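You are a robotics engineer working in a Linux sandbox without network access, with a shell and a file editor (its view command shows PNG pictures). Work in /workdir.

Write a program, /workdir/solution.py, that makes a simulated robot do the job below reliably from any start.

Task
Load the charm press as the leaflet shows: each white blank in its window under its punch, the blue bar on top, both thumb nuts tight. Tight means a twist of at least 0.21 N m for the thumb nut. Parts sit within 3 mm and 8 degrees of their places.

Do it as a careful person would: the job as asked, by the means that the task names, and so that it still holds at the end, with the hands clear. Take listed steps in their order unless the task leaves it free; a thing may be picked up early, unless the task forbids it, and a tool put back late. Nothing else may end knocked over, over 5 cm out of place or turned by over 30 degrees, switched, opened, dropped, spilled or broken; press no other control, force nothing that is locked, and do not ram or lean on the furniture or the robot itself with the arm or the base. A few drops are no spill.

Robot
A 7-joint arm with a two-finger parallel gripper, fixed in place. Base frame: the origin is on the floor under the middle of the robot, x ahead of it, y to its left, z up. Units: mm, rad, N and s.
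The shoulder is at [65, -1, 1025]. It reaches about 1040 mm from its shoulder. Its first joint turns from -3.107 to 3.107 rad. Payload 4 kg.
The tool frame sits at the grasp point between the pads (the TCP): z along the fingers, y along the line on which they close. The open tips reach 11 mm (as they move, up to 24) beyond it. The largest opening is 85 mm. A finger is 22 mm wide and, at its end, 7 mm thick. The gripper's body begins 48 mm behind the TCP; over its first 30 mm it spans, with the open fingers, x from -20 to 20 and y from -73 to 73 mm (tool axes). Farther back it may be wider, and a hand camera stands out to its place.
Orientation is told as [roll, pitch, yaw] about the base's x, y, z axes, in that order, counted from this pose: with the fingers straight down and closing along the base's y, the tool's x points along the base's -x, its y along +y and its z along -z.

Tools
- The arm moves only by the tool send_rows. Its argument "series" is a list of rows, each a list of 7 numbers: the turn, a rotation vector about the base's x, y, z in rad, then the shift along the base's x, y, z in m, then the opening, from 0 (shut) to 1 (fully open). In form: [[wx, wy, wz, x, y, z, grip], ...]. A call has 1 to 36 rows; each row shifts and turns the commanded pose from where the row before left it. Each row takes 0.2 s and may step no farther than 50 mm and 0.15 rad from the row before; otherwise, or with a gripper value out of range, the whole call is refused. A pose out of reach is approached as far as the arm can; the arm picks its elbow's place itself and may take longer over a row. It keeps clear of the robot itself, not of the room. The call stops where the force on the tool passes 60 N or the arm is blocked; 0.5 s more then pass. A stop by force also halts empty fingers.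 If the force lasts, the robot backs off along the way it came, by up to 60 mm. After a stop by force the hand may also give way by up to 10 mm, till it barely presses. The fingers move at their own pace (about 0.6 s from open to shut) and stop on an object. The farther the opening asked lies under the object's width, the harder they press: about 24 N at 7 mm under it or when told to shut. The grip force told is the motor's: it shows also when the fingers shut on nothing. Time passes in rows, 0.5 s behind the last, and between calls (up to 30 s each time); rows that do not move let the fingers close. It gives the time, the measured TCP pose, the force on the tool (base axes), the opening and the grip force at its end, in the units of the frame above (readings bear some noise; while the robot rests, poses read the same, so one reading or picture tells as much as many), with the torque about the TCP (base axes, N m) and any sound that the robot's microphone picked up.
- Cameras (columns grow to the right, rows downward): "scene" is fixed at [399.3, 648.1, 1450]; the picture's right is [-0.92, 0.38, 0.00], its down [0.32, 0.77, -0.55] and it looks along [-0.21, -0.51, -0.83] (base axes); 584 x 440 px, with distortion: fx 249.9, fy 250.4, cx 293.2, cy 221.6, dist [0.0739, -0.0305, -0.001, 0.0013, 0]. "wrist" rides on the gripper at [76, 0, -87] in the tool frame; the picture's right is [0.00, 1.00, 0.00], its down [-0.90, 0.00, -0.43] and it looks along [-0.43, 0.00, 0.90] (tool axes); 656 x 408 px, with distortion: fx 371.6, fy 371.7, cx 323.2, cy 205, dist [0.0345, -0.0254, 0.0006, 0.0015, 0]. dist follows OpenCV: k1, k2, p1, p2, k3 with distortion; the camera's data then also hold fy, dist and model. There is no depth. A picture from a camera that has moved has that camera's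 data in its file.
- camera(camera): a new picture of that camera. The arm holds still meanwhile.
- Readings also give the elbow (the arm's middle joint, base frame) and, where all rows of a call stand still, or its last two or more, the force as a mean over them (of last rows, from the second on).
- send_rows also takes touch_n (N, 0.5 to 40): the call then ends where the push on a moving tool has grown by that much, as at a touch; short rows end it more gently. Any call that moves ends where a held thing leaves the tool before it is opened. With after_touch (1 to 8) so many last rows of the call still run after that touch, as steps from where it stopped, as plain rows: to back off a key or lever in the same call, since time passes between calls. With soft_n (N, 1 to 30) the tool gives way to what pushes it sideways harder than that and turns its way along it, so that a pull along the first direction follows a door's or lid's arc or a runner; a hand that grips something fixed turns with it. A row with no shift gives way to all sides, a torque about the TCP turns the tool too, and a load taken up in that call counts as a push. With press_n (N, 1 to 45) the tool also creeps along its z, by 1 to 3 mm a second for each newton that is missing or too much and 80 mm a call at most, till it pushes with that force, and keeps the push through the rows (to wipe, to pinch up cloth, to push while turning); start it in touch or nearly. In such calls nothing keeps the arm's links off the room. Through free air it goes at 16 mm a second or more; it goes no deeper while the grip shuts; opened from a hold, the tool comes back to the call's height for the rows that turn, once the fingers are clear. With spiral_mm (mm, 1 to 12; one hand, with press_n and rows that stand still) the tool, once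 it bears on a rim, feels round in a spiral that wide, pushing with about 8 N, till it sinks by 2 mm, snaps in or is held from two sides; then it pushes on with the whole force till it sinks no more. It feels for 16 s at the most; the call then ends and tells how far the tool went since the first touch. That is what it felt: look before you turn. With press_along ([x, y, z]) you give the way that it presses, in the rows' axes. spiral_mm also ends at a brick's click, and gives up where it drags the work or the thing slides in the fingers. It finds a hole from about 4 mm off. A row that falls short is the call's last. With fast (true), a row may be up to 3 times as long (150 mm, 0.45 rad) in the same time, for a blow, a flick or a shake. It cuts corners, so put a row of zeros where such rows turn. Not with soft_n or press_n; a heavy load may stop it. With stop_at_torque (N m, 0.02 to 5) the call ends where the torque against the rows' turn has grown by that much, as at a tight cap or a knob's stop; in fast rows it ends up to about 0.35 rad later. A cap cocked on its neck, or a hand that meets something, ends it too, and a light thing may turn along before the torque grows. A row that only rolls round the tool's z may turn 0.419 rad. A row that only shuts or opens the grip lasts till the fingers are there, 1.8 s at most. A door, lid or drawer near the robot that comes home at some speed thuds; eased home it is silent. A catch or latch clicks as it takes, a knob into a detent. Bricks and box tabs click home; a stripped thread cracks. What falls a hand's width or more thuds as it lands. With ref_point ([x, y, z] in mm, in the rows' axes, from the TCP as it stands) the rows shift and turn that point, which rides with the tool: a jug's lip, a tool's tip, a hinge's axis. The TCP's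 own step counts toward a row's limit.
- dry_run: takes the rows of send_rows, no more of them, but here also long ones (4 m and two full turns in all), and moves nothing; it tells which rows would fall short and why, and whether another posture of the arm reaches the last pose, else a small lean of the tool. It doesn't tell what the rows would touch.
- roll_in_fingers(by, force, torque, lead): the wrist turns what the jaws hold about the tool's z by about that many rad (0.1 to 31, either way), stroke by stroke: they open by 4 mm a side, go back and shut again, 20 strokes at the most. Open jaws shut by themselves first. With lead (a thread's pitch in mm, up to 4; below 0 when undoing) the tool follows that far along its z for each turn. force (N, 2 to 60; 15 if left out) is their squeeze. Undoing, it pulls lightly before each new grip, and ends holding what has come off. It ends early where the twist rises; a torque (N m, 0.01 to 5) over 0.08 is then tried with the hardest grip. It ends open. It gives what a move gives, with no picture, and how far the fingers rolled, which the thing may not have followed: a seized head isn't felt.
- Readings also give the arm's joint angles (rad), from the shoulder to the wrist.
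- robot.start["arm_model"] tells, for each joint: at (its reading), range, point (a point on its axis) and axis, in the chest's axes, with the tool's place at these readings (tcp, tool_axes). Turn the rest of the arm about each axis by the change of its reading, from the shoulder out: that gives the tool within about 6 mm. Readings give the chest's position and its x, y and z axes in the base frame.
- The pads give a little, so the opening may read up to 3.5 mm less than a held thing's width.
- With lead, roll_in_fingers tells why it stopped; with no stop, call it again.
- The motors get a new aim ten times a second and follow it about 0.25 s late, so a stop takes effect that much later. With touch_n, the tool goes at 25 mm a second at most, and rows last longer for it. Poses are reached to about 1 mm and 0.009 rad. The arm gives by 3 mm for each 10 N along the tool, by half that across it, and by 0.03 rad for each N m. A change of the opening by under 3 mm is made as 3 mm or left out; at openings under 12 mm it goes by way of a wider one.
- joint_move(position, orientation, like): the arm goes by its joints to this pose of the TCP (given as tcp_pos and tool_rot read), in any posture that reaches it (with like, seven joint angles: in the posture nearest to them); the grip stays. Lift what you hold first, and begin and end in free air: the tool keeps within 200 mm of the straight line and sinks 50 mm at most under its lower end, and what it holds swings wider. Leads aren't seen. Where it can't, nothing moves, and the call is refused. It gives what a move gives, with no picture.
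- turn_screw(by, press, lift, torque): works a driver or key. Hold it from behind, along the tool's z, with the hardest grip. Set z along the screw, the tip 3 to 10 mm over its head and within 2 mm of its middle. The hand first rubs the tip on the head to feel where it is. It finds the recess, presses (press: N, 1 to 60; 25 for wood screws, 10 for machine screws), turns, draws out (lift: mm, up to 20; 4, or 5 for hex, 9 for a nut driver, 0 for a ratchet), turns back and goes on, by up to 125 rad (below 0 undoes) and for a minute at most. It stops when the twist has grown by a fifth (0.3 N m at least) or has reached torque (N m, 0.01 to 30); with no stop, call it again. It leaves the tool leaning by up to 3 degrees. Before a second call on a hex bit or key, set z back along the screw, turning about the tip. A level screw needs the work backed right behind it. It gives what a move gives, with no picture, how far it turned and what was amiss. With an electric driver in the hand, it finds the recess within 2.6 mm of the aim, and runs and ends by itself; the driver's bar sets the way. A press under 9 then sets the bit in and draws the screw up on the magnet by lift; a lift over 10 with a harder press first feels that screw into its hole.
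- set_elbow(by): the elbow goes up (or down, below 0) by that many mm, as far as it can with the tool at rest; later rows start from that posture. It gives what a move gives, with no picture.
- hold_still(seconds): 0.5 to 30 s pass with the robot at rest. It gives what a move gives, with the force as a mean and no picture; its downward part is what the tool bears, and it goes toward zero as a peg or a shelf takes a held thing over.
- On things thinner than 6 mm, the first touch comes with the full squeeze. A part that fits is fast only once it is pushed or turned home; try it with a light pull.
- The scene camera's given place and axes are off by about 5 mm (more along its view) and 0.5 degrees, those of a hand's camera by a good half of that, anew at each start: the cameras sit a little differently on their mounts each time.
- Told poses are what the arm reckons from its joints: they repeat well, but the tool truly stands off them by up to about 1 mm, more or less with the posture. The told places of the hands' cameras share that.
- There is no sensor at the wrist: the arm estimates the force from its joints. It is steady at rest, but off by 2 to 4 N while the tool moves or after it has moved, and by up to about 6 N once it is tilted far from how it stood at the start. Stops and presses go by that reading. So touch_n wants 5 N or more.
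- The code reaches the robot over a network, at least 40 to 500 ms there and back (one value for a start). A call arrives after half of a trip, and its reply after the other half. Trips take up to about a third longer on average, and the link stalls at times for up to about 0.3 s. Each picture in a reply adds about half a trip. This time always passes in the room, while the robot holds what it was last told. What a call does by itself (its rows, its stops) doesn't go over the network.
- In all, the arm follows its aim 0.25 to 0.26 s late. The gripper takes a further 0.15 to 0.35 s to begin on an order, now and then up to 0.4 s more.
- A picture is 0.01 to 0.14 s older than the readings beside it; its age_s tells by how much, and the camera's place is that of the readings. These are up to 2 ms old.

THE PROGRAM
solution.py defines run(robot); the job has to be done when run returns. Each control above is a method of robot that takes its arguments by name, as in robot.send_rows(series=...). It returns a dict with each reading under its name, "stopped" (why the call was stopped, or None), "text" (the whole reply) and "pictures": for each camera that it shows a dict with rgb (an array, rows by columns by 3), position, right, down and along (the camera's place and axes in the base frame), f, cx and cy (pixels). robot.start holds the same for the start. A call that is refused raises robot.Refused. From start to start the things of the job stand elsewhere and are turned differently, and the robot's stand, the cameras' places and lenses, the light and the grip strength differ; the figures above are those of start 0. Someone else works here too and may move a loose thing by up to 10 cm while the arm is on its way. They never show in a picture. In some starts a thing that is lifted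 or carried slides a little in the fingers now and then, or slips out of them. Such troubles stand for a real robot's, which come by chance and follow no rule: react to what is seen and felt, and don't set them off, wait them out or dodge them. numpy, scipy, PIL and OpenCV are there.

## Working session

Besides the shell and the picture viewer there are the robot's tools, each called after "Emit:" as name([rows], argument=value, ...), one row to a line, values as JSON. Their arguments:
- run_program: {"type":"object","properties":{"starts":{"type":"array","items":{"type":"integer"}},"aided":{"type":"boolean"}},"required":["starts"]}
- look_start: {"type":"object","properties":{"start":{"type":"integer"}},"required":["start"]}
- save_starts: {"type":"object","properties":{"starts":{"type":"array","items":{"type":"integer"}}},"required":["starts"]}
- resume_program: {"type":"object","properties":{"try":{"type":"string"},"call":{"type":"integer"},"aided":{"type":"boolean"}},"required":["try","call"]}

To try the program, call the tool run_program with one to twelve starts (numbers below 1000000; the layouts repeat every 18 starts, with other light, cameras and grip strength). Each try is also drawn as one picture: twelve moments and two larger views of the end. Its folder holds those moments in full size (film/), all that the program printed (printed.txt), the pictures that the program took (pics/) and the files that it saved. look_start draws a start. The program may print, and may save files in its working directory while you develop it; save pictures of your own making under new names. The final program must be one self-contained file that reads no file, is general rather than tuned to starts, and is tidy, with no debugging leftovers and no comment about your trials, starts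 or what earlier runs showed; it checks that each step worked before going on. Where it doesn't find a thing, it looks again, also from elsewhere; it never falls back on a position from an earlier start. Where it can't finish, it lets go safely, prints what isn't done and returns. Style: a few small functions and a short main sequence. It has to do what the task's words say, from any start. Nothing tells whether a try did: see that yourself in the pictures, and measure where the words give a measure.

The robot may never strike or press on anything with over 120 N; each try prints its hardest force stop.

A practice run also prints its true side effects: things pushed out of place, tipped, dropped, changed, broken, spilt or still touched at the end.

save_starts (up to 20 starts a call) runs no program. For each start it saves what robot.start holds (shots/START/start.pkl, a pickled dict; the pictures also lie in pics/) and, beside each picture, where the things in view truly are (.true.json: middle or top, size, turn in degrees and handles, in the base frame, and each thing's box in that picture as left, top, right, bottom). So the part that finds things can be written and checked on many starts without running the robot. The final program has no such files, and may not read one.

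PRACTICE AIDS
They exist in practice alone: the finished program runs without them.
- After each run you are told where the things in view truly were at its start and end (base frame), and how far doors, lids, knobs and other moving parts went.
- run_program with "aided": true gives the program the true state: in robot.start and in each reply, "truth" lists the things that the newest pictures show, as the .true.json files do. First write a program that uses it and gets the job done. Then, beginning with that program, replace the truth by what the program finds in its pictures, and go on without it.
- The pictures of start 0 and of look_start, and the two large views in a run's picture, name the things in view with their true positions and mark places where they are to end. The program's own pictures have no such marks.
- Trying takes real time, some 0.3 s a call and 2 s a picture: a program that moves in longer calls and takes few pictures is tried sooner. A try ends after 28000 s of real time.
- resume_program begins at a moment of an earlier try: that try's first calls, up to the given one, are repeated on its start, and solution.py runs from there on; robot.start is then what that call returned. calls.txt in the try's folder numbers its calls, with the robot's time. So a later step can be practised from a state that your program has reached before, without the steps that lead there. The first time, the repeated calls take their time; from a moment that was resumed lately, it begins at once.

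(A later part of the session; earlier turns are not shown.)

```bash
cd /workdir/dev; ls -la; cat build.sh; cat p1_vision.py
```

```text
total 988
drwxr-xr-x 2 agent agent   4096 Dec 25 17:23 .
drwxr-xr-x 7 agent agent   4096 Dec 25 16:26 ..
-rw-r--r-- 1 agent agent 766163 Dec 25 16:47 O.pkl
-rw-r--r-- 1 agent agent    234 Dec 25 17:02 build.sh
-rw-r--r-- 1 agent agent    787 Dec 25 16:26 c1.py
-rw-r--r-- 1 agent agent   1528 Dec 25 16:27 c2.py
-rw-r--r-- 1 agent agent    268 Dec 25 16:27 c3.py
-rw-r--r-- 1 agent agent    507 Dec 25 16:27 c4.py
-rw-r--r-- 1 agent agent   3859 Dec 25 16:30 c5.py
-rw-r--r-- 1 agent agent   1521 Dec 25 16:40 col.py
-rw-r--r-- 1 agent agent   3562 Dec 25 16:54 collect.py
-rw-r--r-- 1 agent agent   3491 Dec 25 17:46 dbg.py
-rw-r--r-- 1 agent agent   1208 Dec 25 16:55 e1.py
-rw-r--r-- 1 agent agent    931 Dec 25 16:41 f1.py
-rw-r--r-- 1 agent agent   3350 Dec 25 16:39 lib.py
-rw-r--r-- 1 agent agent   1754 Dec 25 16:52 m1.py
-rw-r--r-- 1 agent agent    584 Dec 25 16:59 m2.py
-rw-r--r-- 1 agent agent  44112 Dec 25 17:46 main.py
-rw-r--r-- 1 agent agent  19815 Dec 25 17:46 p1_vision.py
-rw-r--r-- 1 agent agent   4717 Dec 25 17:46 p2_arm.py
-rw-r--r-- 1 agent agent  12328 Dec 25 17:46 p3_bench.py
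-rw-r--r-- 1 agent agent   7252 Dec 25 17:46 p4_steps.py
-rw-r--r-- 1 agent agent    474 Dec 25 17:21 seat2.pkl
-rw-r--r-- 1 agent agent   1543 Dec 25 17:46 show.py
-rw-r--r-- 1 agent agent   1265 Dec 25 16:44 t1.py
-rw-r--r-- 1 agent agent   1905 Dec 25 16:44 t2.py
-rw-r--r-- 1 agent agent   1658 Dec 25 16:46 t3.py
-rw-r--r-- 1 agent agent    870 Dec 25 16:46 t3r.py
-rw-r--r-- 1 agent agent    849 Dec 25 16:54 t4.py
-rw-r--r-- 1 agent agent   1425 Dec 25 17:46 t5.py
-rw-r--r-- 1 agent agent    971 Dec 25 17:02 t6.py
-rw-r--r-- 1 agent agent   2468 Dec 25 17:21 t7.py
-rw-r--r-- 1 agent agent   1146 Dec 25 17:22 t8.py
-rw-r--r-- 1 agent agent  17859 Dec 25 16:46 vision.py
-rw-r--r-- 1 agent agent   1335 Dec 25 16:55 x1.py
-rw-r--r-- 1 agent agent    240 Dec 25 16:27 x15.npy
-rw-r--r-- 1 agent agent   1682 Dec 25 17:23 x2.py
cd /workdir/dev; cat p1_vision.py p2_arm.py p3_bench.py p4_steps.py > main.py
if [ "$1" = clean ]; then cp main.py ../solution.py; else cat main.py dbg.py $1 > ../solution.py; fi
python3 -c "exec(open('/workdir/solution.py').read())"
"""Load the charm press: pad, die plate, blanks, punches, clamp bar and two thumb nuts.

Lengths are in mm, angles in rad. A pose is a 4 x 4 matrix; a part's origin is the middle of its
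underside, its x runs from the heart's end of the press to the star's end.
"""
from collections import Counter, namedtuple

import cv2
import numpy as np
from numpy import pi
from numpy.linalg import inv, norm
from scipy.optimize import least_squares
from scipy.spatial.transform import Rotation


# ---------------------------------------------------------------- geometry

def pose_of(shift=(0, 0, 0), turn=(0, 0, 0)):
    pose = np.eye(4)
    pose[:3, :3], pose[:3, 3] = Rotation.from_rotvec(turn).as_matrix(), shift
    return pose


def flat(x=0, y=0, z=0, yaw=0):
    return pose_of((x, y, z), (0, 0, yaw))


def apply(pose, points):
    return np.asarray(points, float) @ pose[:3, :3].T + pose[:3, 3]


def yaw_of(pose):
    return np.arctan2(pose[1, 0], pose[0, 0])


def turn_between(one, other):
    return Rotation.from_matrix(one[:3, :3].T @ other[:3, :3]).magnitude()


def wrap(angle, period=2 * pi):
    return (angle + period / 2) % period - period / 2


def lifted(points, z):
    return np.c_[points, np.broadcast_to(z, len(points))]


def box(length, width, x=0, y=0):
    return np.array([(1, 1), (-1, 1), (-1, -1), (1, -1)]) * (length / 2, width / 2) + (x, y)


def ring(radii, x=0, y=0):
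    """A polygon with corners at these radii, evenly spread, the first one on the y axis."""
    angle = np.arange(len(radii)) * 2 * pi / len(radii)
    return np.c_[-np.sin(angle), np.cos(angle)] * np.array(radii)[:, None] + (x, y)


def mirrored(half, x=0):
    half = np.array(half, float)
    return np.r_[half, half[-2:0:-1] * (-1, 1)] + (x, 0)


def five_fold(half_arm):
    arm = lifted(mirrored(half_arm), 0)
    return np.concatenate([apply(flat(yaw=k * 2 * pi / 5), arm)[:, :2] for k in range(5)])


def along_edge(polygon, step):
    """Evenly spread points on a counter-clockwise polygon, and their outward normals."""
    sides = np.roll(polygon, -1, 0) - polygon
    lengths = norm(sides, axis=1)
    ends = np.cumsum(lengths)
    count = max(int(ends[-1] / step), 24)
    way = (np.arange(count) + 0.5) * ends[-1] / count
    side = np.searchsorted(ends, way)
    tangent = sides[side] / lengths[side, None]
    return polygon[side] + tangent * (way - ends[side] + lengths[side])[:, None], tangent[:, ::-1] * (1, -1)


class Shape:
    """A prism with through holes. It looks the same after a turn by `period`."""

    def __init__(self, outline, height, colour=None, holes=(), period=2 * pi):
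        self.outline, self.height, self.colour, self.holes, self.period = outline, height, colour, holes, period
        self.radius = norm(outline, axis=1).max()
        self.long = self.radius > 50
        edges = [along_edge(outline, 3 if self.long else 1.5)]
        edges += [(p, -n) for p, n in (along_edge(hole, 2) for hole in holes)]
        self.rim, self.normals = (np.concatenate(e) for e in zip(*edges))
        self.outer = np.arange(len(self.rim)) < len(edges[0][0])
        self.reach = int(self.radius) + 30
        solid = self.drawn([outline], 0.5, 4 * self.reach)
        self.gaps = (cv2.distanceTransform(1 - solid, cv2.DIST_L2, 5) - cv2.distanceTransform(solid, cv2.DIST_L2, 5)) / 2

    @staticmethod
    def drawn(polygons, scale, size):
        corners = [np.int32((p / scale + size // 2) * 16) for p in polygons]
        return cv2.fillPoly(np.zeros((size + 1, size + 1), np.uint8), corners, 1, shift=4)

    def gap(self, points):
        """How far points in the shape's own frame lie outside its outline (told up to 30 mm)."""
        cell = np.clip(np.rint((points[..., :2] + self.reach) * 2).astype(int), 0, 4 * self.reach)
        return np.minimum(self.gaps[cell[..., 1], cell[..., 0]], 30)

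    def edges(self, eye):
        """The edge points seen from eye (own frame), their normals, and which are not mere creases."""
        top, foot = lifted(self.rim, self.height - 0.4), lifted(self.rim, 0.5)
        facing = self.outer & (((eye[:2] - self.rim) * self.normals).sum(1) > 0)
        climb = (eye - foot) / (eye[2] - foot[:, 2:])
        hidden = np.any([self.gap(foot + climb * self.height * k) < -0.5 for k in (0.3, 0.6, 1)], axis=0)
        shown = facing & ~hidden
        normals = lifted(np.r_[self.normals, self.normals[shown]], 0)
        return np.r_[top, foot[shown]], normals, np.r_[~facing, shown[shown]]


# ---------------------------------------------------------------- the kit

HEART = mirrored([(0, -17), (2.7, -16.1), (7, -12.2), (12.1, -7.1), (16.4, -2.4), (19.2, 2.4), (20.1, 7.6), (19.1, 11.6),
                  (16.5, 14.8), (13.9, 16.5), (11.3, 16.9), (7.8, 16.3), (4.5, 14.4), (1.7, 11), (0, 9.8)])
BEAR = mirrored([(0, -18.2), (7.5, -17.4), (11.8, -16.2), (17.2, -13.6), (20.5, -9.3), (22.4, -3.2), (22, 0.1), (20.6, 5.4),
                 (22.4, 11), (21.4, 15.3), (18.9, 17.5), (15.5, 18.3), (11.9, 16.9), (9.1, 12.7), (5.2, 13.1), (0, 13.8)])
STAR = five_fold([(6.7, 9.3), (4.8, 11.8), (2.9, 15.6), (1.5, 18.5), (0, 19.8)])
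WINDOWS = [
    mirrored([(0, -18.7), (9.4, -11.2), (18.5, -1.2), (20.6, 9), (14, 16.6), (5.6, 15.2), (0, 9.7)], -50.7),
    mirrored([(0, -17.4), (10.1, -16.3), (19.2, -11.3), (22.9, -2.1), (21.4, 5.8), (23.1, 10.9), (21.3, 17.4), (15.9, 20.1),
              (11, 17.6), (8.7, 14.5), (0, 14.9)]),
    ring([21, 12] * 5, 50.7)]
STUD_X = 88.7
STUD_HOLES = [ring([6.4] * 24, -STUD_X), ring([7.9] * 24, STUD_X)]

BASE = Shape(box(218.8, 89.5), 10.3, "green", period=pi)
SHAPES = {
    "anvil pad": Shape(box(147.6, 47.5), 12, "black", period=pi),
    "die plate": Shape(box(207.4, 51.4), 14, "white", WINDOWS + STUD_HOLES),
    "star blank": Shape(STAR, 9, "white", period=2 * pi / 5),
    "bear blank": Shape(BEAR, 9, "white"),
    "heart blank": Shape(HEART, 9, "white"),
    "star punch": Shape(STAR, 22, "yellow", period=2 * pi / 5),
    "bear punch": Shape(BEAR, 22, "red"),
    "heart punch": Shape(HEART, 22, "pink"),
    "clamp bar": Shape(box(207.4, 31.5), 12, "blue", STUD_HOLES),
    "thumb nut": Shape(ring([14.55] * 36), 14, "brass", [ring([4.2] * 24)], period=pi / 18),
}

BASE_TOP, POST_TOP = 12, 82.5
POSTS = [(Shape(ring([7.3] * 24), POST_TOP), flat(STUD_X)), (Shape(ring([5.8] * 24), POST_TOP), flat(-STUD_X))]
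FRAME = POSTS + [(Shape(box(220, 90), BASE_TOP), flat()), (Shape(box(262, 26), 7), flat())]

# Where the parts belong, in the frame of the press, in the leaflet's order.
SEATS = [
    ("anvil pad", flat(z=12)),
    ("die plate", flat(z=24)),
    ("star blank", flat(50.7, 0, 24)), ("bear blank", flat(0, 1.1, 24)), ("heart blank", flat(-50.7, -0.7, 24)),
    ("bear punch", flat(0, 1.1, 33)), ("star punch", flat(50.7, 0, 33)), ("heart punch", flat(-50.7, -0.7, 33)),
    ("clamp bar", flat(z=55)),
    ("thumb nut", flat(STUD_X, 0, 67)), ("thumb nut", flat(-STUD_X, 0, 67)),
]

# Colours as ranges against the wood next to them: paler, yellower, brighter (log ratios).
COLOURS = {
    "white": ((0.15, 0.5), (-0.09, 0.09), (-0.55, 9)),
    "black": ((0.15, 0.5), (-0.12, 0.1), (-9, -0.1)),
    "green": ((0.22, 0.75), (0.07, 0.5), (-9, 0)),
    "blue": ((0.62, 9), (0.05, 0.6), (-9, 9)),
    "pink": ((0.05, 0.5), (-0.75, -0.15), (-0.85, 9)),
    "red": ((-0.6, 0.3), (-9, -0.55), (-9, -0.15)),
    "yellow": ((-9, -0.42), (0.14, 9), (-9, 9)),
    "brass": ((-0.7, 0.2), (0.08, 0.4), (-9, 9)),
}


# ---------------------------------------------------------------- pictures

MOUNT = pose_of((76.27, 0, -85.83), (-0.3490, -0.3490, 1.5427))  # the hand camera in the tool frame


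def tip_reach(width):
    """How far the fingertips reach beyond the TCP at this opening."""
    return np.sqrt(56.8 ** 2 - (width / 2 - 5.5) ** 2) - 32.1


def sample(image, pixels):
    grid = np.float32(pixels).reshape(len(pixels), -1, 2)
    values = cv2.remap(image, grid, None, cv2.INTER_LINEAR)
    return values.reshape(pixels.shape[:-1] + image.shape[2:])


class View:
    """One picture with its camera; `free` marks the pixels that nothing known hides."""

    def __init__(self, picture):
        self.image = cv2.GaussianBlur(np.float32(picture["rgb"]), (0, 0), 0.6)
        self.focus, self.middle = np.array([picture["f"], picture["fy"]]), np.array([picture["cx"], picture["cy"]])
        self.dist = np.array(picture["dist"], float)
        axes = np.array([picture["right"], picture["down"], picture["along"]], float).T
        self.camera = pose_of(picture["position"], Rotation.from_matrix(axes).as_rotvec())
        self.tool = self.camera @ inv(MOUNT)
        self.free = np.pad(np.ones(np.array(self.image.shape[:2]) - 6, np.float32), 3)
        red, green, blue = np.log(cv2.GaussianBlur(self.image, (0, 0), 0.8) + 4).transpose(2, 0, 1)
        red, blue = red - green, blue - green
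        self.tones = np.dstack([0.88 * blue - 0.48 * red, -0.88 * red - 0.48 * blue, green])

    def project(self, points):
        local = (points - self.camera[:3, 3]) @ self.camera[:3, :3]
        x, y = np.moveaxis(np.clip(local[..., :2] / np.maximum(local[..., 2:], 1), -1.6, 1.6), -1, 0)
        k1, k2, p1, p2, k3 = self.dist
        r2 = x * x + y * y
        gain = 1 + r2 * (k1 + r2 * (k2 + r2 * k3))
        bent = np.stack([x * gain + 2 * p1 * x * y + p2 * (r2 + 2 * x * x),
                         y * gain + 2 * p2 * x * y + p1 * (r2 + 2 * y * y)], -1)
        return bent * self.focus + self.middle

    def shows(self, shape, pose):
        return sample(self.free, self.project(apply(pose, lifted(shape.rim, shape.height)))).mean() > 0.7

    def hide(self, points):
        hull = cv2.convexHull(np.int32(self.project(points)))
        cv2.fillConvexPoly(self.free, hull, 0)
        cv2.polylines(self.free, [hull], True, 0, 5)

    def hide_shape(self, shape, pose):
        self.hide(apply(pose, np.r_[lifted(shape.outline, 0), lifted(shape.outline, shape.height)]))

    def hide_fingers(self, width):
        for side in (-1, 1):
            for half, inner, outer, front, back in ((11, 0, 7.5, 0, 45), (9, 5, 17, 7, 45), (20, 2, 24, 40, 60),
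                                                    (16, 15, 75, 42, 70)):
                self.hide(apply(self.tool, [(x, side * (width / 2 + y), tip_reach(width) - z)
                                            for x in (-half, half) for y in (inner, outer) for z in (front, back)]))

    def balance(self, wood):
        """Count the tones from those of the wood nearby."""
        plain = np.float32((np.abs(self.tones - wood) < (0.14, 0.08, 0.8)).all(2)) * self.free
        layers = cv2.resize(np.dstack([(self.tones - wood) * plain[..., None], plain]), None, fx=0.125, fy=0.125,
                            interpolation=cv2.INTER_AREA)
        layers = cv2.resize(cv2.GaussianBlur(layers, (0, 0), 6), plain.shape[::-1])
        self.tones = self.tones - wood - layers[..., :3] / (layers[..., 3:] + 0.01)

    def votes(self, colour):
        """Per pixel: 1 in this colour, -1 in another, 0 where hidden."""
        low, high = np.array(COLOURS[colour]).T
        return np.float32(2 * ((self.tones > low) & (self.tones < high)).all(2) - 1) * self.free

    def snap(self, pose, points, tangents, radius, masked=True):
        """The image edges within radius pixels of these model points: place, direction across, weight."""
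        pixels = self.project(apply(pose, points))
        along = self.project(apply(pose, points + tangents * 0.5)) - pixels
        along /= norm(along, axis=1, keepdims=True) + 1e-9
        across = along[:, ::-1] * (1, -1)
        steps = np.arange(-radius - 1, radius + 1.1, 0.5)
        line = pixels[:, None] + steps[:, None] * across[:, None]
        profile = sum(sample(self.image, line + k * along[:, None]) for k in (-1, 0, 1)) / 3
        slope = norm(profile[:, 2:] - profile[:, :-2], axis=2)
        if masked:
            slope *= sample(self.free, line[:, 1:-1]) > 0.99
        before, here, after, steps = slope[:, :-2], slope[:, 1:-1], slope[:, 2:], steps[2:-2]
        peaks = here * (here >= before) * (here >= after) * (before * after > 0)
        best = np.arange(len(points)), np.argmax(peaks * np.exp(-(steps / radius) ** 2), axis=1)
        bend = np.minimum(before[best] - 2 * here[best] + after[best], -1e-6)
        offset = steps[best[1]] + np.clip(0.25 * (before[best] - after[best]) / bend, -0.25, 0.25)
        return pixels + across * offset[:, None], across, np.clip((peaks[best] - 3) / 8, 0, 1)

    def shape_edges(self, shape, pose):
        """The shape's edge points that show in this picture (own frame), their tangents, and which are sharp."""
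        points, normals, sharp = shape.edges(apply(inv(pose), self.camera[:3, 3]))
        shown = sample(self.free, self.project(apply(pose, points))) > 0.99
        return points[shown], np.cross((0, 0, 1), normals[shown]), sharp[shown]


def misfit(view, points, target):
    pixels, across, weight = target
    return ((view.project(points) - pixels) * across).sum(1) * weight


def tamed(errors, radius):
    """Errors in pixels, with the far ones counting less."""
    return np.sign(errors) * radius / 4 * np.sqrt(np.log1p((4 * errors / radius) ** 2))


def fit(view, shape, pose, slack=(5, 5, 0, 0, 0, 0.2), radii=(5, 3, 2, 2)):
    """Pull a pose onto the picture's edges. Returns it with the share of its edges that are there."""
    middle, values = flat(z=shape.height / 2), np.zeros(6)

    def moved(change):
        return pose @ middle @ pose_of(*np.split(change * slack, 2)) @ inv(middle)

    for radius in radii:
        points, tangents, sharp = view.shape_edges(shape, moved(values))
        if sharp.sum() < 20:
            return pose, 0.0
        target = view.snap(moved(values), points, tangents, radius)
        values = least_squares(lambda v: np.r_[tamed(misfit(view, apply(moved(v), points), target), radius), v],
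                               values, max_nfev=8).x
    error = misfit(view, apply(moved(values), points), (*target[:2], 1))
    return moved(values), float(np.mean((target[2] * np.exp(-(error / 1.3) ** 2))[sharp]))


def contrast(view, votes, shape, pose, shifts):
    """How well the colour's border follows the shape's outline at this pose, for each shift (base frame)."""
    points, normals, sharp = shape.edges(apply(inv(pose), view.camera[:3, 3]))
    inner, outer = (sample(votes, view.project(apply(pose, (points + normals * way)[sharp]) + shifts[:, None]))
                    for way in (-1.5, 1.5))
    return (inner - outer).mean(1) / 2


def colour_peaks(view, votes, shape, table, count):
    """The flat poses at which the colour best fills the shape and leaves its surroundings bare."""
    scale, size = 2.5, 2 * int(shape.radius / 2.5 + 5)
    eye, look = view.camera[:3, 3], view.camera[:3, 2]
    middle = eye + look * (table - eye[2]) / look[2]
    steps = np.arange(-1, 1, scale / (eye[2] - table)) * (eye[2] - table)
    grid = np.dstack(np.broadcast_arrays(middle[0] + steps, middle[1] + steps[:, None], table + shape.height * 0.6))
    plan = sample(votes, view.project(grid))
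    yaws = np.arange(0, min(shape.period, pi), pi / (45 if shape.long else 4))
    scores = []
    for yaw in yaws:
        solid = shape.drawn([apply(flat(yaw=yaw), lifted(shape.outline, 0))[:, :2]], scale, size)
        border = cv2.dilate(solid, cv2.getStructuringElement(cv2.MORPH_ELLIPSE, (9, 9))) - solid
        scores.append(cv2.filter2D(plan, -1, solid / solid.sum() - border / border.sum(), borderType=cv2.BORDER_CONSTANT))
    best, turn = np.max(scores, 0), np.argmax(scores, 0)
    for _ in range(count):
        row, column = np.unravel_index(best.argmax(), best.shape)
        if best[row, column] < 0.6:
            return
        yield flat(*grid[row, column, :2], table, yaws[turn[row, column]])
        cv2.circle(best, (int(column), int(row)), int(0.8 * shape.radius / scale) + 3, 0, -1)


def search(view, shape, table, count=4):
    """The places where the shape lies on the table in this picture, as (score, pose), best first."""
    votes, found = view.votes(shape.colour), []
    shifts = lifted(np.mgrid[-6:6.1:1.5, -6:6.1:1.5].reshape(2, -1).T, 0)
    for seed in colour_peaks(view, votes, shape, table, count):
        options = []
        for half in np.arange(0, shape.period, pi) if shape.long else [0]:
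            turns = half + np.arange(-0.06, 0.07, 0.02) if shape.long else np.arange(0, shape.period, pi / 24)
            scores = np.array([contrast(view, votes, shape, seed @ flat(yaw=turn), shifts) for turn in turns])
            turn, shift = np.unravel_index(scores.argmax(), scores.shape)
            pose, support = fit(view, shape, flat(*shifts[shift]) @ seed @ flat(yaw=turns[turn]), radii=(3, 2, 2))
            options.append((support * max(contrast(view, votes, shape, pose, np.zeros((1, 3)))[0], 0) ** 0.5, pose))
        found.append(max(options, key=lambda option: option[0]))
    return sorted(found, key=lambda option: -option[0])


# ---------------------------------------------------------------- calibration

def finger_edges(width):
    """Points and tangents on the fingers' outlines as the hand camera sees them (tool frame)."""
    points, tangents = [], []
    for side in (-1, 1):
        y, z = side * (width / 2 - 0.55), tip_reach(width) - 1.6
        for start, end in (((8, y, z), (-7, y, z)), ((-9.5, y, z - 5), (-9.5, y, z - 22)),
                           ((11.4, y + side * 2, z), (11.4, y + side * 5.5, z))):
            points.append(np.linspace(start, end, 8))
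            tangents.append(np.tile(np.subtract(end, start) / norm(np.subtract(end, start)), (8, 1)))
    return np.concatenate(points), np.concatenate(tangents)


def calibrate(views, width, base, height_slack):
    """Fit the camera's true seat and the press's pose to the outlines of the press and of the fingers."""
    slack = np.array([3, 3, 3, 0.01, 0.01, 0.01, 50, 50, height_slack, 0.2])
    fingers, finger_tangents = finger_edges(width)

    def settle(values):
        change = values * slack
        seat = pose_of(change[:3], change[3:6])
        for view in views:
            view.camera = view.tool @ MOUNT @ seat
        return seat, base @ flat(*change[6:])

    def misfits(values):
        press = settle(values)[1]
        errors = [misfit(view, apply(press if on_press else view.tool, points), target)
                  for view, on_press, points, target in terms]
        return np.r_[values, tamed(np.concatenate(errors), radius)]

    values = np.zeros(10)
    for radius in (24, 16, 10, 6, 4, 3, 2, 2):
        press, terms = settle(values)[1], []
        for view in views:
            terms.append((view, False, fingers, view.snap(view.tool, fingers, finger_tangents, radius, masked=False)))
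            points, tangents, sharp = view.shape_edges(BASE, press)
            used = sharp | (radius <= 3)
            if used.sum() > 40:
                terms.append((view, True, points[used], view.snap(press, points[used], tangents[used], min(radius, 10))))
        values = least_squares(misfits, values, max_nfev=10).x
    return settle(values)


def post_evidence(view, press):
    """How well the picture shows the outlines of the two posts, given this pose of the press."""
    total = 0.0
    for post, pose in POSTS:
        eye = apply(inv(press @ pose), view.camera[:3, 3])
        if norm(eye[:2]) > 60:
            side = np.cross((0, 0, 1), eye) * post.radius / norm(eye[:2])
            points = np.array([way * side + (0, 0, z) for way in (-1, 1) for z in range(20, 60, 2)])
            pixels, across, weight = view.snap(press @ pose, points, np.array([0, 0, 1]), 3)
            error = misfit(view, apply(press @ pose, points), (pixels, across, 1)).reshape(2, -1)
            total += (weight.reshape(2, -1).min(0) * np.exp(-(np.diff(error, axis=0)[0] / 1.5) ** 2)).sum()
    return total
```

```bash
cd /workdir/dev; cat p2_arm.py; cat p3_bench.py
```

```text
# ---------------------------------------------------------------- the arm

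DOWN = np.diag([-1.0, 1, -1, 1])  # the tool's axes when it points straight down
SHOULDER, WRIST, STRETCH = np.array([60, 0, 1025]), 309.5, 724
OPEN, SHUT_TIPS = 85, 24


class Trouble(Exception):
    """A step did not work."""


def raised(pose, by):
    return flat(z=by) @ pose


def heading(tool):
    return np.arctan2(tool[1, 3] - SHOULDER[1], tool[0, 3] - SHOULDER[0])


def lean_and_yaw(tool):
    axis = np.cross(tool[:3, 2], (0, 0, 1))
    lean = axis * np.arcsin(norm(axis)) / (norm(axis) + 1e-9)
    return lean, yaw_of(pose_of(turn=-lean) @ tool @ DOWN)


def wrist_turn(tool):
    """How far the last joint stands from the middle of its range."""
    return wrap(lean_and_yaw(tool)[1] - heading(tool) + pi)


def lean_needed(tool):
    """The least turn about the fingertips (tool axes) that brings this pose within the arm's reach."""
    way, hand = apply(inv(tool), SHOULDER) - (0, 0, SHUT_TIPS), WRIST + SHUT_TIPS
    most = np.arccos(np.clip((way @ way + hand ** 2 - STRETCH ** 2) / (2 * hand * norm(way)), -1, 1))
    axis = np.cross((0, 0, -1), way)
    return axis / norm(axis) * max(np.arctan2(norm(axis), -way[2]) - most, 0)


def about_tips(turn):
    return flat(z=SHUT_TIPS) @ pose_of(turn=turn) @ flat(z=-SHUT_TIPS)


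def leaned(tool):
    return tool @ about_tips(lean_needed(tool))


class Arm:
    """The arm and its gripper; keeps track of the tool's pose."""

    def __init__(self, robot):
        self.robot, self.opening, self.yaw, self.held_width = robot, OPEN, -pi, 0
        self.note(robot.start)

    def track(self, tool):
        self.tool, self.yaw = tool, self.yaw + wrap(lean_and_yaw(tool)[1] - self.yaw)

    def note(self, reading):
        self.reading, self.width = reading, reading["width"]
        self.track(pose_of(reading["tcp_pos"], Rotation.from_euler("xyz", reading["tool_rot"]).as_rotvec()) @ DOWN)

    def unwind(self, tool):
        """Go by the joints to this place, with the wrist in the middle of its range."""
        turn = float(heading(tool))
        self.note(self.robot.joint_move(position=tool[:3, 3].tolist(), orientation=[0, 0, pi],
                                        like=[turn, 0.4, 0, 1.5, 0, 1.2, -turn]))
        self.yaw = wrap(self.yaw + pi) - pi

    def send(self, rows, **options):
        """Send rows of turn and shift; tell whether they ran to their end."""
        for first in range(0, len(rows), 36):
            series = [[*map(float, row), self.opening / OPEN] for row in rows[first:first + 36]]
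            self.note(self.robot.send_rows(series=series, **options))
            if self.held_width and self.width < self.held_width / 2:
                self.held_width = 0
                raise Trouble("the part slipped out of the fingers")
            if self.reading["stopped"]:
                return False
        return True

    def move(self, goal, step=None, **options):
        """Go straight to the pose, evenly in rows of `step` mm or else with a soft start and end."""
        start, (lean, _), (goal_lean, _) = self.tool[:3, 3], lean_and_yaw(self.tool), lean_and_yaw(goal)
        yaw = heading(goal) - pi + wrist_turn(goal)
        if abs(wrap(yaw - self.yaw)) < 0.3:
            yaw = self.yaw + wrap(yaw - self.yaw)
        shift, turn = goal[:3, 3] - start, abs(yaw - self.yaw) + norm(goal_lean - lean)
        shares = np.linspace(0, 1, int(max(norm(shift) / (step or 30), turn / 0.09)) + 2)
        shares = shares if step else np.r_[shares * shares * (3 - 2 * shares), 1]
        turns = (Rotation.from_rotvec(lean + np.outer(shares, goal_lean - lean))
                 * Rotation.from_rotvec(np.outer(self.yaw + shares * (yaw - self.yaw), (0, 0, 1))))
        rows = np.c_[(turns[1:] * turns[:-1].inv()).as_rotvec(), np.outer(np.diff(shares), shift / 1000)]
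        ran = self.send(rows, **options)
        near = abs(wrap(self.yaw - yaw)) < 0.3
        self.yaw = yaw + wrap(self.yaw - yaw) if near else heading(self.tool) - pi + wrist_turn(self.tool)
        if ran and near and norm(self.tool[:3, 3] - goal[:3, 3]) < 2.5:
            self.track(goal)
        return ran

    def press(self, force, **options):
        """Push straight down with this force."""
        self.send(np.zeros((5, 6)), press_n=force, press_along=[0, 0, -1], **options)

    def rise(self, height):
        """Go straight up to this height, if below it."""
        if self.tool[2, 3] < height - 1:
            self.move(leaned(raised(self.tool, height - self.tool[2, 3])))

    def grip(self, opening):
        self.opening, self.held_width, tool = min(opening, OPEN), 0, self.tool
        self.send(np.zeros((1, 6)))
        self.track(tool)


# ---------------------------------------------------------------- the bench

Sighting = namedtuple("Sighting", "score name pose view")
TRAVEL = 138  # the TCP's height over the table on its ways


def camera_over(x, y, z, distance, yaw=pi, tilt=0.0):
    """The tool pose at which the hand camera looks at this point; a tilt of 0.44 looks straight down."""
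    tool = flat(x, y, z, yaw) @ pose_of(turn=(0, tilt, 0)) @ DOWN
    return leaned(tool @ flat(*-apply(MOUNT, (0, 0, distance))))


def green_spot(picture):
    """Roughly where the scene camera sees the largest green patch within the arm's reach."""
    view, rgb = View(picture), picture["rgb"].astype(float) + 1
    green = np.float32((rgb[..., 1] > 1.08 * rgb[..., 0]) & (rgb[..., 1] > 0.95 * rgb[..., 2]) & (rgb[..., 1] > 25))
    grid = np.dstack(np.broadcast_arrays(*np.mgrid[400:760:4, -400:400:4], 745))
    share = cv2.GaussianBlur(sample(green, view.project(grid)), (0, 0), 12)
    return grid[np.unravel_index(share.argmax(), share.shape)]


def gap_between(points, things):
    """How far these points (base frame) keep off the things, given as (shape, pose)."""
    gaps = [30.0]
    for shape, pose in things:
        if norm(points[:, :2] - pose[:2, 3], axis=1).min() < shape.radius + 15:
            local = apply(inv(pose), points)
            gaps.append(np.maximum(shape.gap(local), 1.5 * (local[:, 2] - shape.height)).min())
    return min(gaps)


def footprint(shape, pose):
    return apply(pose, lifted(np.r_[shape.rim[shape.outer], [(0, 0)]], 0))


class Bench:
    """What the hand camera has found: the press, the parts in it and the parts still loose."""

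    def __init__(self, arm):
        self.arm, self.camera_seat, self.wood, self.load = arm, np.eye(4), None, None
        self.wanted, self.loose, self.placed = Counter(name for name, _ in SEATS), [], []
        self.press = flat(*green_spot(arm.robot.start["pictures"]["scene"])) @ flat(z=-BASE_TOP)

    @property
    def table(self):
        return self.press[2, 3]

    def fixed(self):
        return [(shape, self.press @ pose) for shape, pose in FRAME] + [(SHAPES[name], pose) for name, pose in self.placed]

    def around(self, part=None):
        """All that stands on the table but this part."""
        return self.fixed() + [(SHAPES[other.name], other.pose) for other in self.loose if other is not part]

    def go(self, tool):
        """Go to a pose in free air, over the top of everything."""
        arm, height = self.arm, self.table + TRAVEL
        if norm(tool[:2, 3] - arm.tool[:2, 3]) > 25 or abs(wrap(lean_and_yaw(tool)[1] - arm.yaw)) > 0.25:
            arm.rise(height)
            if tool[2, 3] < height - 1:
                arm.move(leaned(raised(tool, height - tool[2, 3])))
        arm.move(leaned(tool))

    def picture(self, tool=None):
        if tool is not None:
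            self.go(tool)
        view = View(self.arm.robot.camera(camera="wrist")["pictures"]["wrist"])
        self.arm.track(view.tool)
        view.camera = view.camera @ self.camera_seat
        view.hide_fingers(self.arm.width)
        if self.wood is not None:
            view.balance(self.wood)
        return view

    def survey_poses(self, shift=0, yaw=pi):
        x, y = self.press[:2, 3]
        return [camera_over(x - 15 + shift, y + dy, self.table, 380, yaw, 0.44) for dy in (310, 90, -130, -350)]

    def find_press(self):
        """Find the press, calibrate the camera on it, and feel its height."""
        arm = self.arm
        arm.unwind(flat(self.press[0, 3] - 130, self.press[1, 3], self.table + 315))
        arm.grip(OPEN)
        views = [self.picture(tool) for tool in self.survey_poses()]
        self.wood = np.median(np.concatenate([view.tones[:250].reshape(-1, 3) for view in views]), 0)
        for view in views:
            view.balance(self.wood)
        found = [option for view in views for option in search(view, BASE, self.table, 2)]
        if not found:
            raise Trouble("the press is not to be seen")
        self.press = max(found, key=lambda option: option[0])[1]
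        views += [self.picture(camera_over(*self.press[:3, 3] + (0, 0, 10), distance, yaw))
                  for yaw, distance in ((-pi / 2, 290), (pi, 230), (pi / 2, 290))]
        width = arm.width
        self.press = calibrate(views, width, self.press, 50)[1]
        self.press[2, 3] = self.feel(self.press @ flat(z=BASE_TOP)) - BASE_TOP
        self.camera_seat, press = calibrate(views, width, self.press, 0)
        self.press = max((press, press @ flat(yaw=pi)), key=lambda pose: sum(post_evidence(view, pose) for view in views))
        for view in views:
            self.update(view)

    def sideways(self, pose):
        """The yaw, near the present one, at which the camera stands out beside the tool as seen from the shoulder."""
        return heading(pose) - np.copysign(pi / 2, wrist_turn(self.arm.tool))

    def offside(self, points):
        """How far the points lie before or behind the press."""
        return np.abs(apply(inv(self.press), points)[..., 1]).max()

    def feel(self, top):
        """Touch a surface with the shut fingertips; returns its height."""
        arm, tool = self.arm, flat(*top[:3, 3], self.sideways(top)) @ flat(z=SHUT_TIPS) @ DOWN
        arm.opening = 0
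        self.go(raised(tool, 10))
        if arm.move(leaned(raised(tool, -10)), step=1.5, touch_n=6):
            raise Trouble("there is nothing under the fingertips")
        return arm.tool[2, 3] - SHUT_TIPS

    def update(self, view):
        """Take in where the picture shows loose parts; what it should show and does not, fades."""
        options = []
        for part in self.loose:
            shape = SHAPES[part.name]
            if view.shows(shape, part.pose):
                pose, support = fit(view, shape, part.pose)
                options += [part._replace(score=0.6 * part.score), Sighting(0.6 * support, part.name, pose, view)]
            else:
                options.append(part)
        options += [Sighting(score, name, pose, view) for name in +self.wanted
                    for score, pose in search(view, SHAPES[name], self.table)]
        self.loose = []
        for part in sorted(options, key=lambda option: -option.score):
            spare = sum(other.name == part.name for other in self.loose) < self.wanted[part.name]
            if part.score > 0.3 and spare and gap_between(footprint(SHAPES[part.name], part.pose), self.around()) > -8:
                self.loose.append(part)

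    def sighting(self, name):
        """The loose part of this name that is nearest to the hand, or None."""
        return min((part for part in self.loose if part.name == name), default=None,
                   key=lambda part: norm(part.pose[:2, 3] - self.arm.tool[:2, 3]))

    def locate(self, name):
        """Where the part lies; looks over the table from several sides while it is not known."""
        poses = self.survey_poses() + self.survey_poses(-60, pi - 0.7)[::-1] + self.survey_poses(-20, pi + 0.7)
        first = min(range(4), key=lambda i: norm(poses[i][:2, 3] - self.arm.tool[:2, 3]))
        for tool in [poses[first]] + poses:
            if self.sighting(name):
                break
            self.arm.opening = OPEN
            self.update(self.picture(tool))
        if not self.sighting(name):
            raise Trouble(f"the {name} is not to be seen")
        return self.sighting(name)


# ---------------------------------------------------------------- grasps

Grasp = namedtuple("Grasp", "cost hold width opening turn tool")

# Ways to take each kind of part, the best first: the turn of the jaws, and the spot gripped.
WAYS = {
    "anvil": [(half, (x * np.cos(half), 0)) for x in (-31, -20, -5, 10) for half in (0, pi)],
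    "die": [(half, (x * np.cos(half), 0)) for x in (-32, -45, -20) for half in (0, pi)],
    "star": [(k * pi / 5, (0, 0)) for k in range(10)],
    "bear": [(pi / 2, (0, 3)), (-pi / 2, (0, 3)), (0, (0, 0)), (pi, (0, 0))],
    "heart": [(k * pi / 4, (0, 0)) for k in (1, 3, 5, 7, 0, 4)],
    "thumb": [(k * pi / 8, (0, 0)) for k in range(16)],
}
WAYS["clamp"] = WAYS["die"]
# How far over a part's underside the fingertips may end, the best first.
TIP_HEIGHTS = {"pad": (2.5,), "plate": (2.5,), "bar": (2.5,), "blank": (3.8,), "punch": (8, 14), "nut": (3,)}


def holds(name):
    """The tool poses (in the part's frame) that can hold it, with their rank and the width gripped."""
    shape, (kind, sort) = SHAPES[name], name.split()
    for rank, (turn, spot) in enumerate(WAYS[kind]):
        jaws = flat(*spot, 0, turn)
        rim = apply(inv(jaws), lifted(shape.rim[shape.outer], 0))
        across = rim[np.abs(rim[:, 0]) <= 11, 1]
        width = np.ptp(across)
        for level, height in enumerate(TIP_HEIGHTS[sort]):
            hold = jaws @ flat(0, across.min() + width / 2, height + tip_reach(width)) @ DOWN
            yield (0 if kind in ("star", "thumb") else rank // 2 * 0.8) + 3 * level, hold, width


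def finger_points(*widths):
    """Points on the fingers (tool frame) at these openings."""
    return np.array([(x, side * (width / 2 + thickness * share), tip_reach(width) - back)
                     for width in widths for side in (-1, 1) for x in (-11, -4, 4, 11) for share in (0, 0.5, 1)
                     for back, thickness in ((0, 7.5), (7, 12), (16, 17), (35, 25))])


def seating(bench, name, seat, hold, width):
    """The cheapest of the equal turns at which the part can be seated from this hold: (cost, turn)."""
    tall = [thing for thing in bench.fixed() if thing[0].height > 20]
    fingers, options = finger_points(width + 8), [(np.inf, 0)]
    for turn in np.arange(0, 2 * pi - 0.01, SHAPES[name].period):
        tool = bench.press @ seat @ flat(yaw=turn) @ hold
        gap = gap_between(apply(tool, fingers), tall)
        if gap > 2 and abs(wrist_turn(tool)) < 2.6:
            options.append((0.5 * abs(wrist_turn(tool)) - 0.3 * min(gap, 8), turn))
    return min(options)


def grasps(bench, name, seat):
    """The grasps with which the part can be seated, wherever it lies."""
    options = []
    for rank, hold, width in holds(name):
        cost, turn = seating(bench, name, seat, hold, width)
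        if cost < np.inf:
            options += [Grasp(rank + cost + extra, hold, width, width + 2 * margin, turn, None)
                        for margin, extra in ((8, 0), (4, 2.5))]
    return options


def best_grasp(bench, options, part, pose, room=1.5):
    """The best grasp of the part at this pose that the arm reaches and the fingers have room for, or None."""
    rated, others = [], bench.around(part)
    for grasp in options:
        tool = pose @ grasp.hold
        lean = lean_needed(raised(tool, 10))
        if norm(lean) < (0.11 if SHAPES[part.name].long else 0.02) and abs(wrist_turn(tool)) < 2.7:
            tool = raised(tool @ about_tips(lean), np.abs(lean) @ (grasp.width / 2, 11, 0))
            hold = raised(grasp.hold @ about_tips(lean * (0, 1, 0)), 11 * abs(lean[1]))
            gap = gap_between(apply(tool, finger_points(grasp.opening, grasp.width)), others)
            cost = (grasp.cost + 0.3 * abs(wrist_turn(tool)) - 0.6 * min(gap, 7) + 30 * norm(lean)
                    + 0.1 * max(bench.offside((tool @ MOUNT)[:3, 3]) - 170, 0))
            if gap > room:
                rated.append(grasp._replace(cost=cost, hold=hold, tool=tool))
    return min(rated, key=lambda grasp: grasp.cost, default=None)


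def way_out(bench, options, part):
    """The shortest slide over the table after which the part can be grasped."""
    outline, others = footprint(SHAPES[part.name], part.pose), bench.around(part)
    least, farthest = min(gap_between(outline, others) - 0.5, 3), max(bench.offside(outline) + 1, 150)
    ways = [np.array([np.cos(turn), np.sin(turn), 0]) for turn in np.arange(16) * pi / 8]
    for length in range(8, 160, 8):
        ways = [way for way in ways
                if gap_between(outline + way * length, others) > least and bench.offside(outline + way * length) < farthest]
        for way in ways:
            if all(best_grasp(bench, options, part, flat(*way * (length - short)) @ part.pose, room)
                   for short, room in ((0, 5), (8, 1.5))):
                return way * length
    raise Trouble(f"the fingers have no room at the {part.name}")
```

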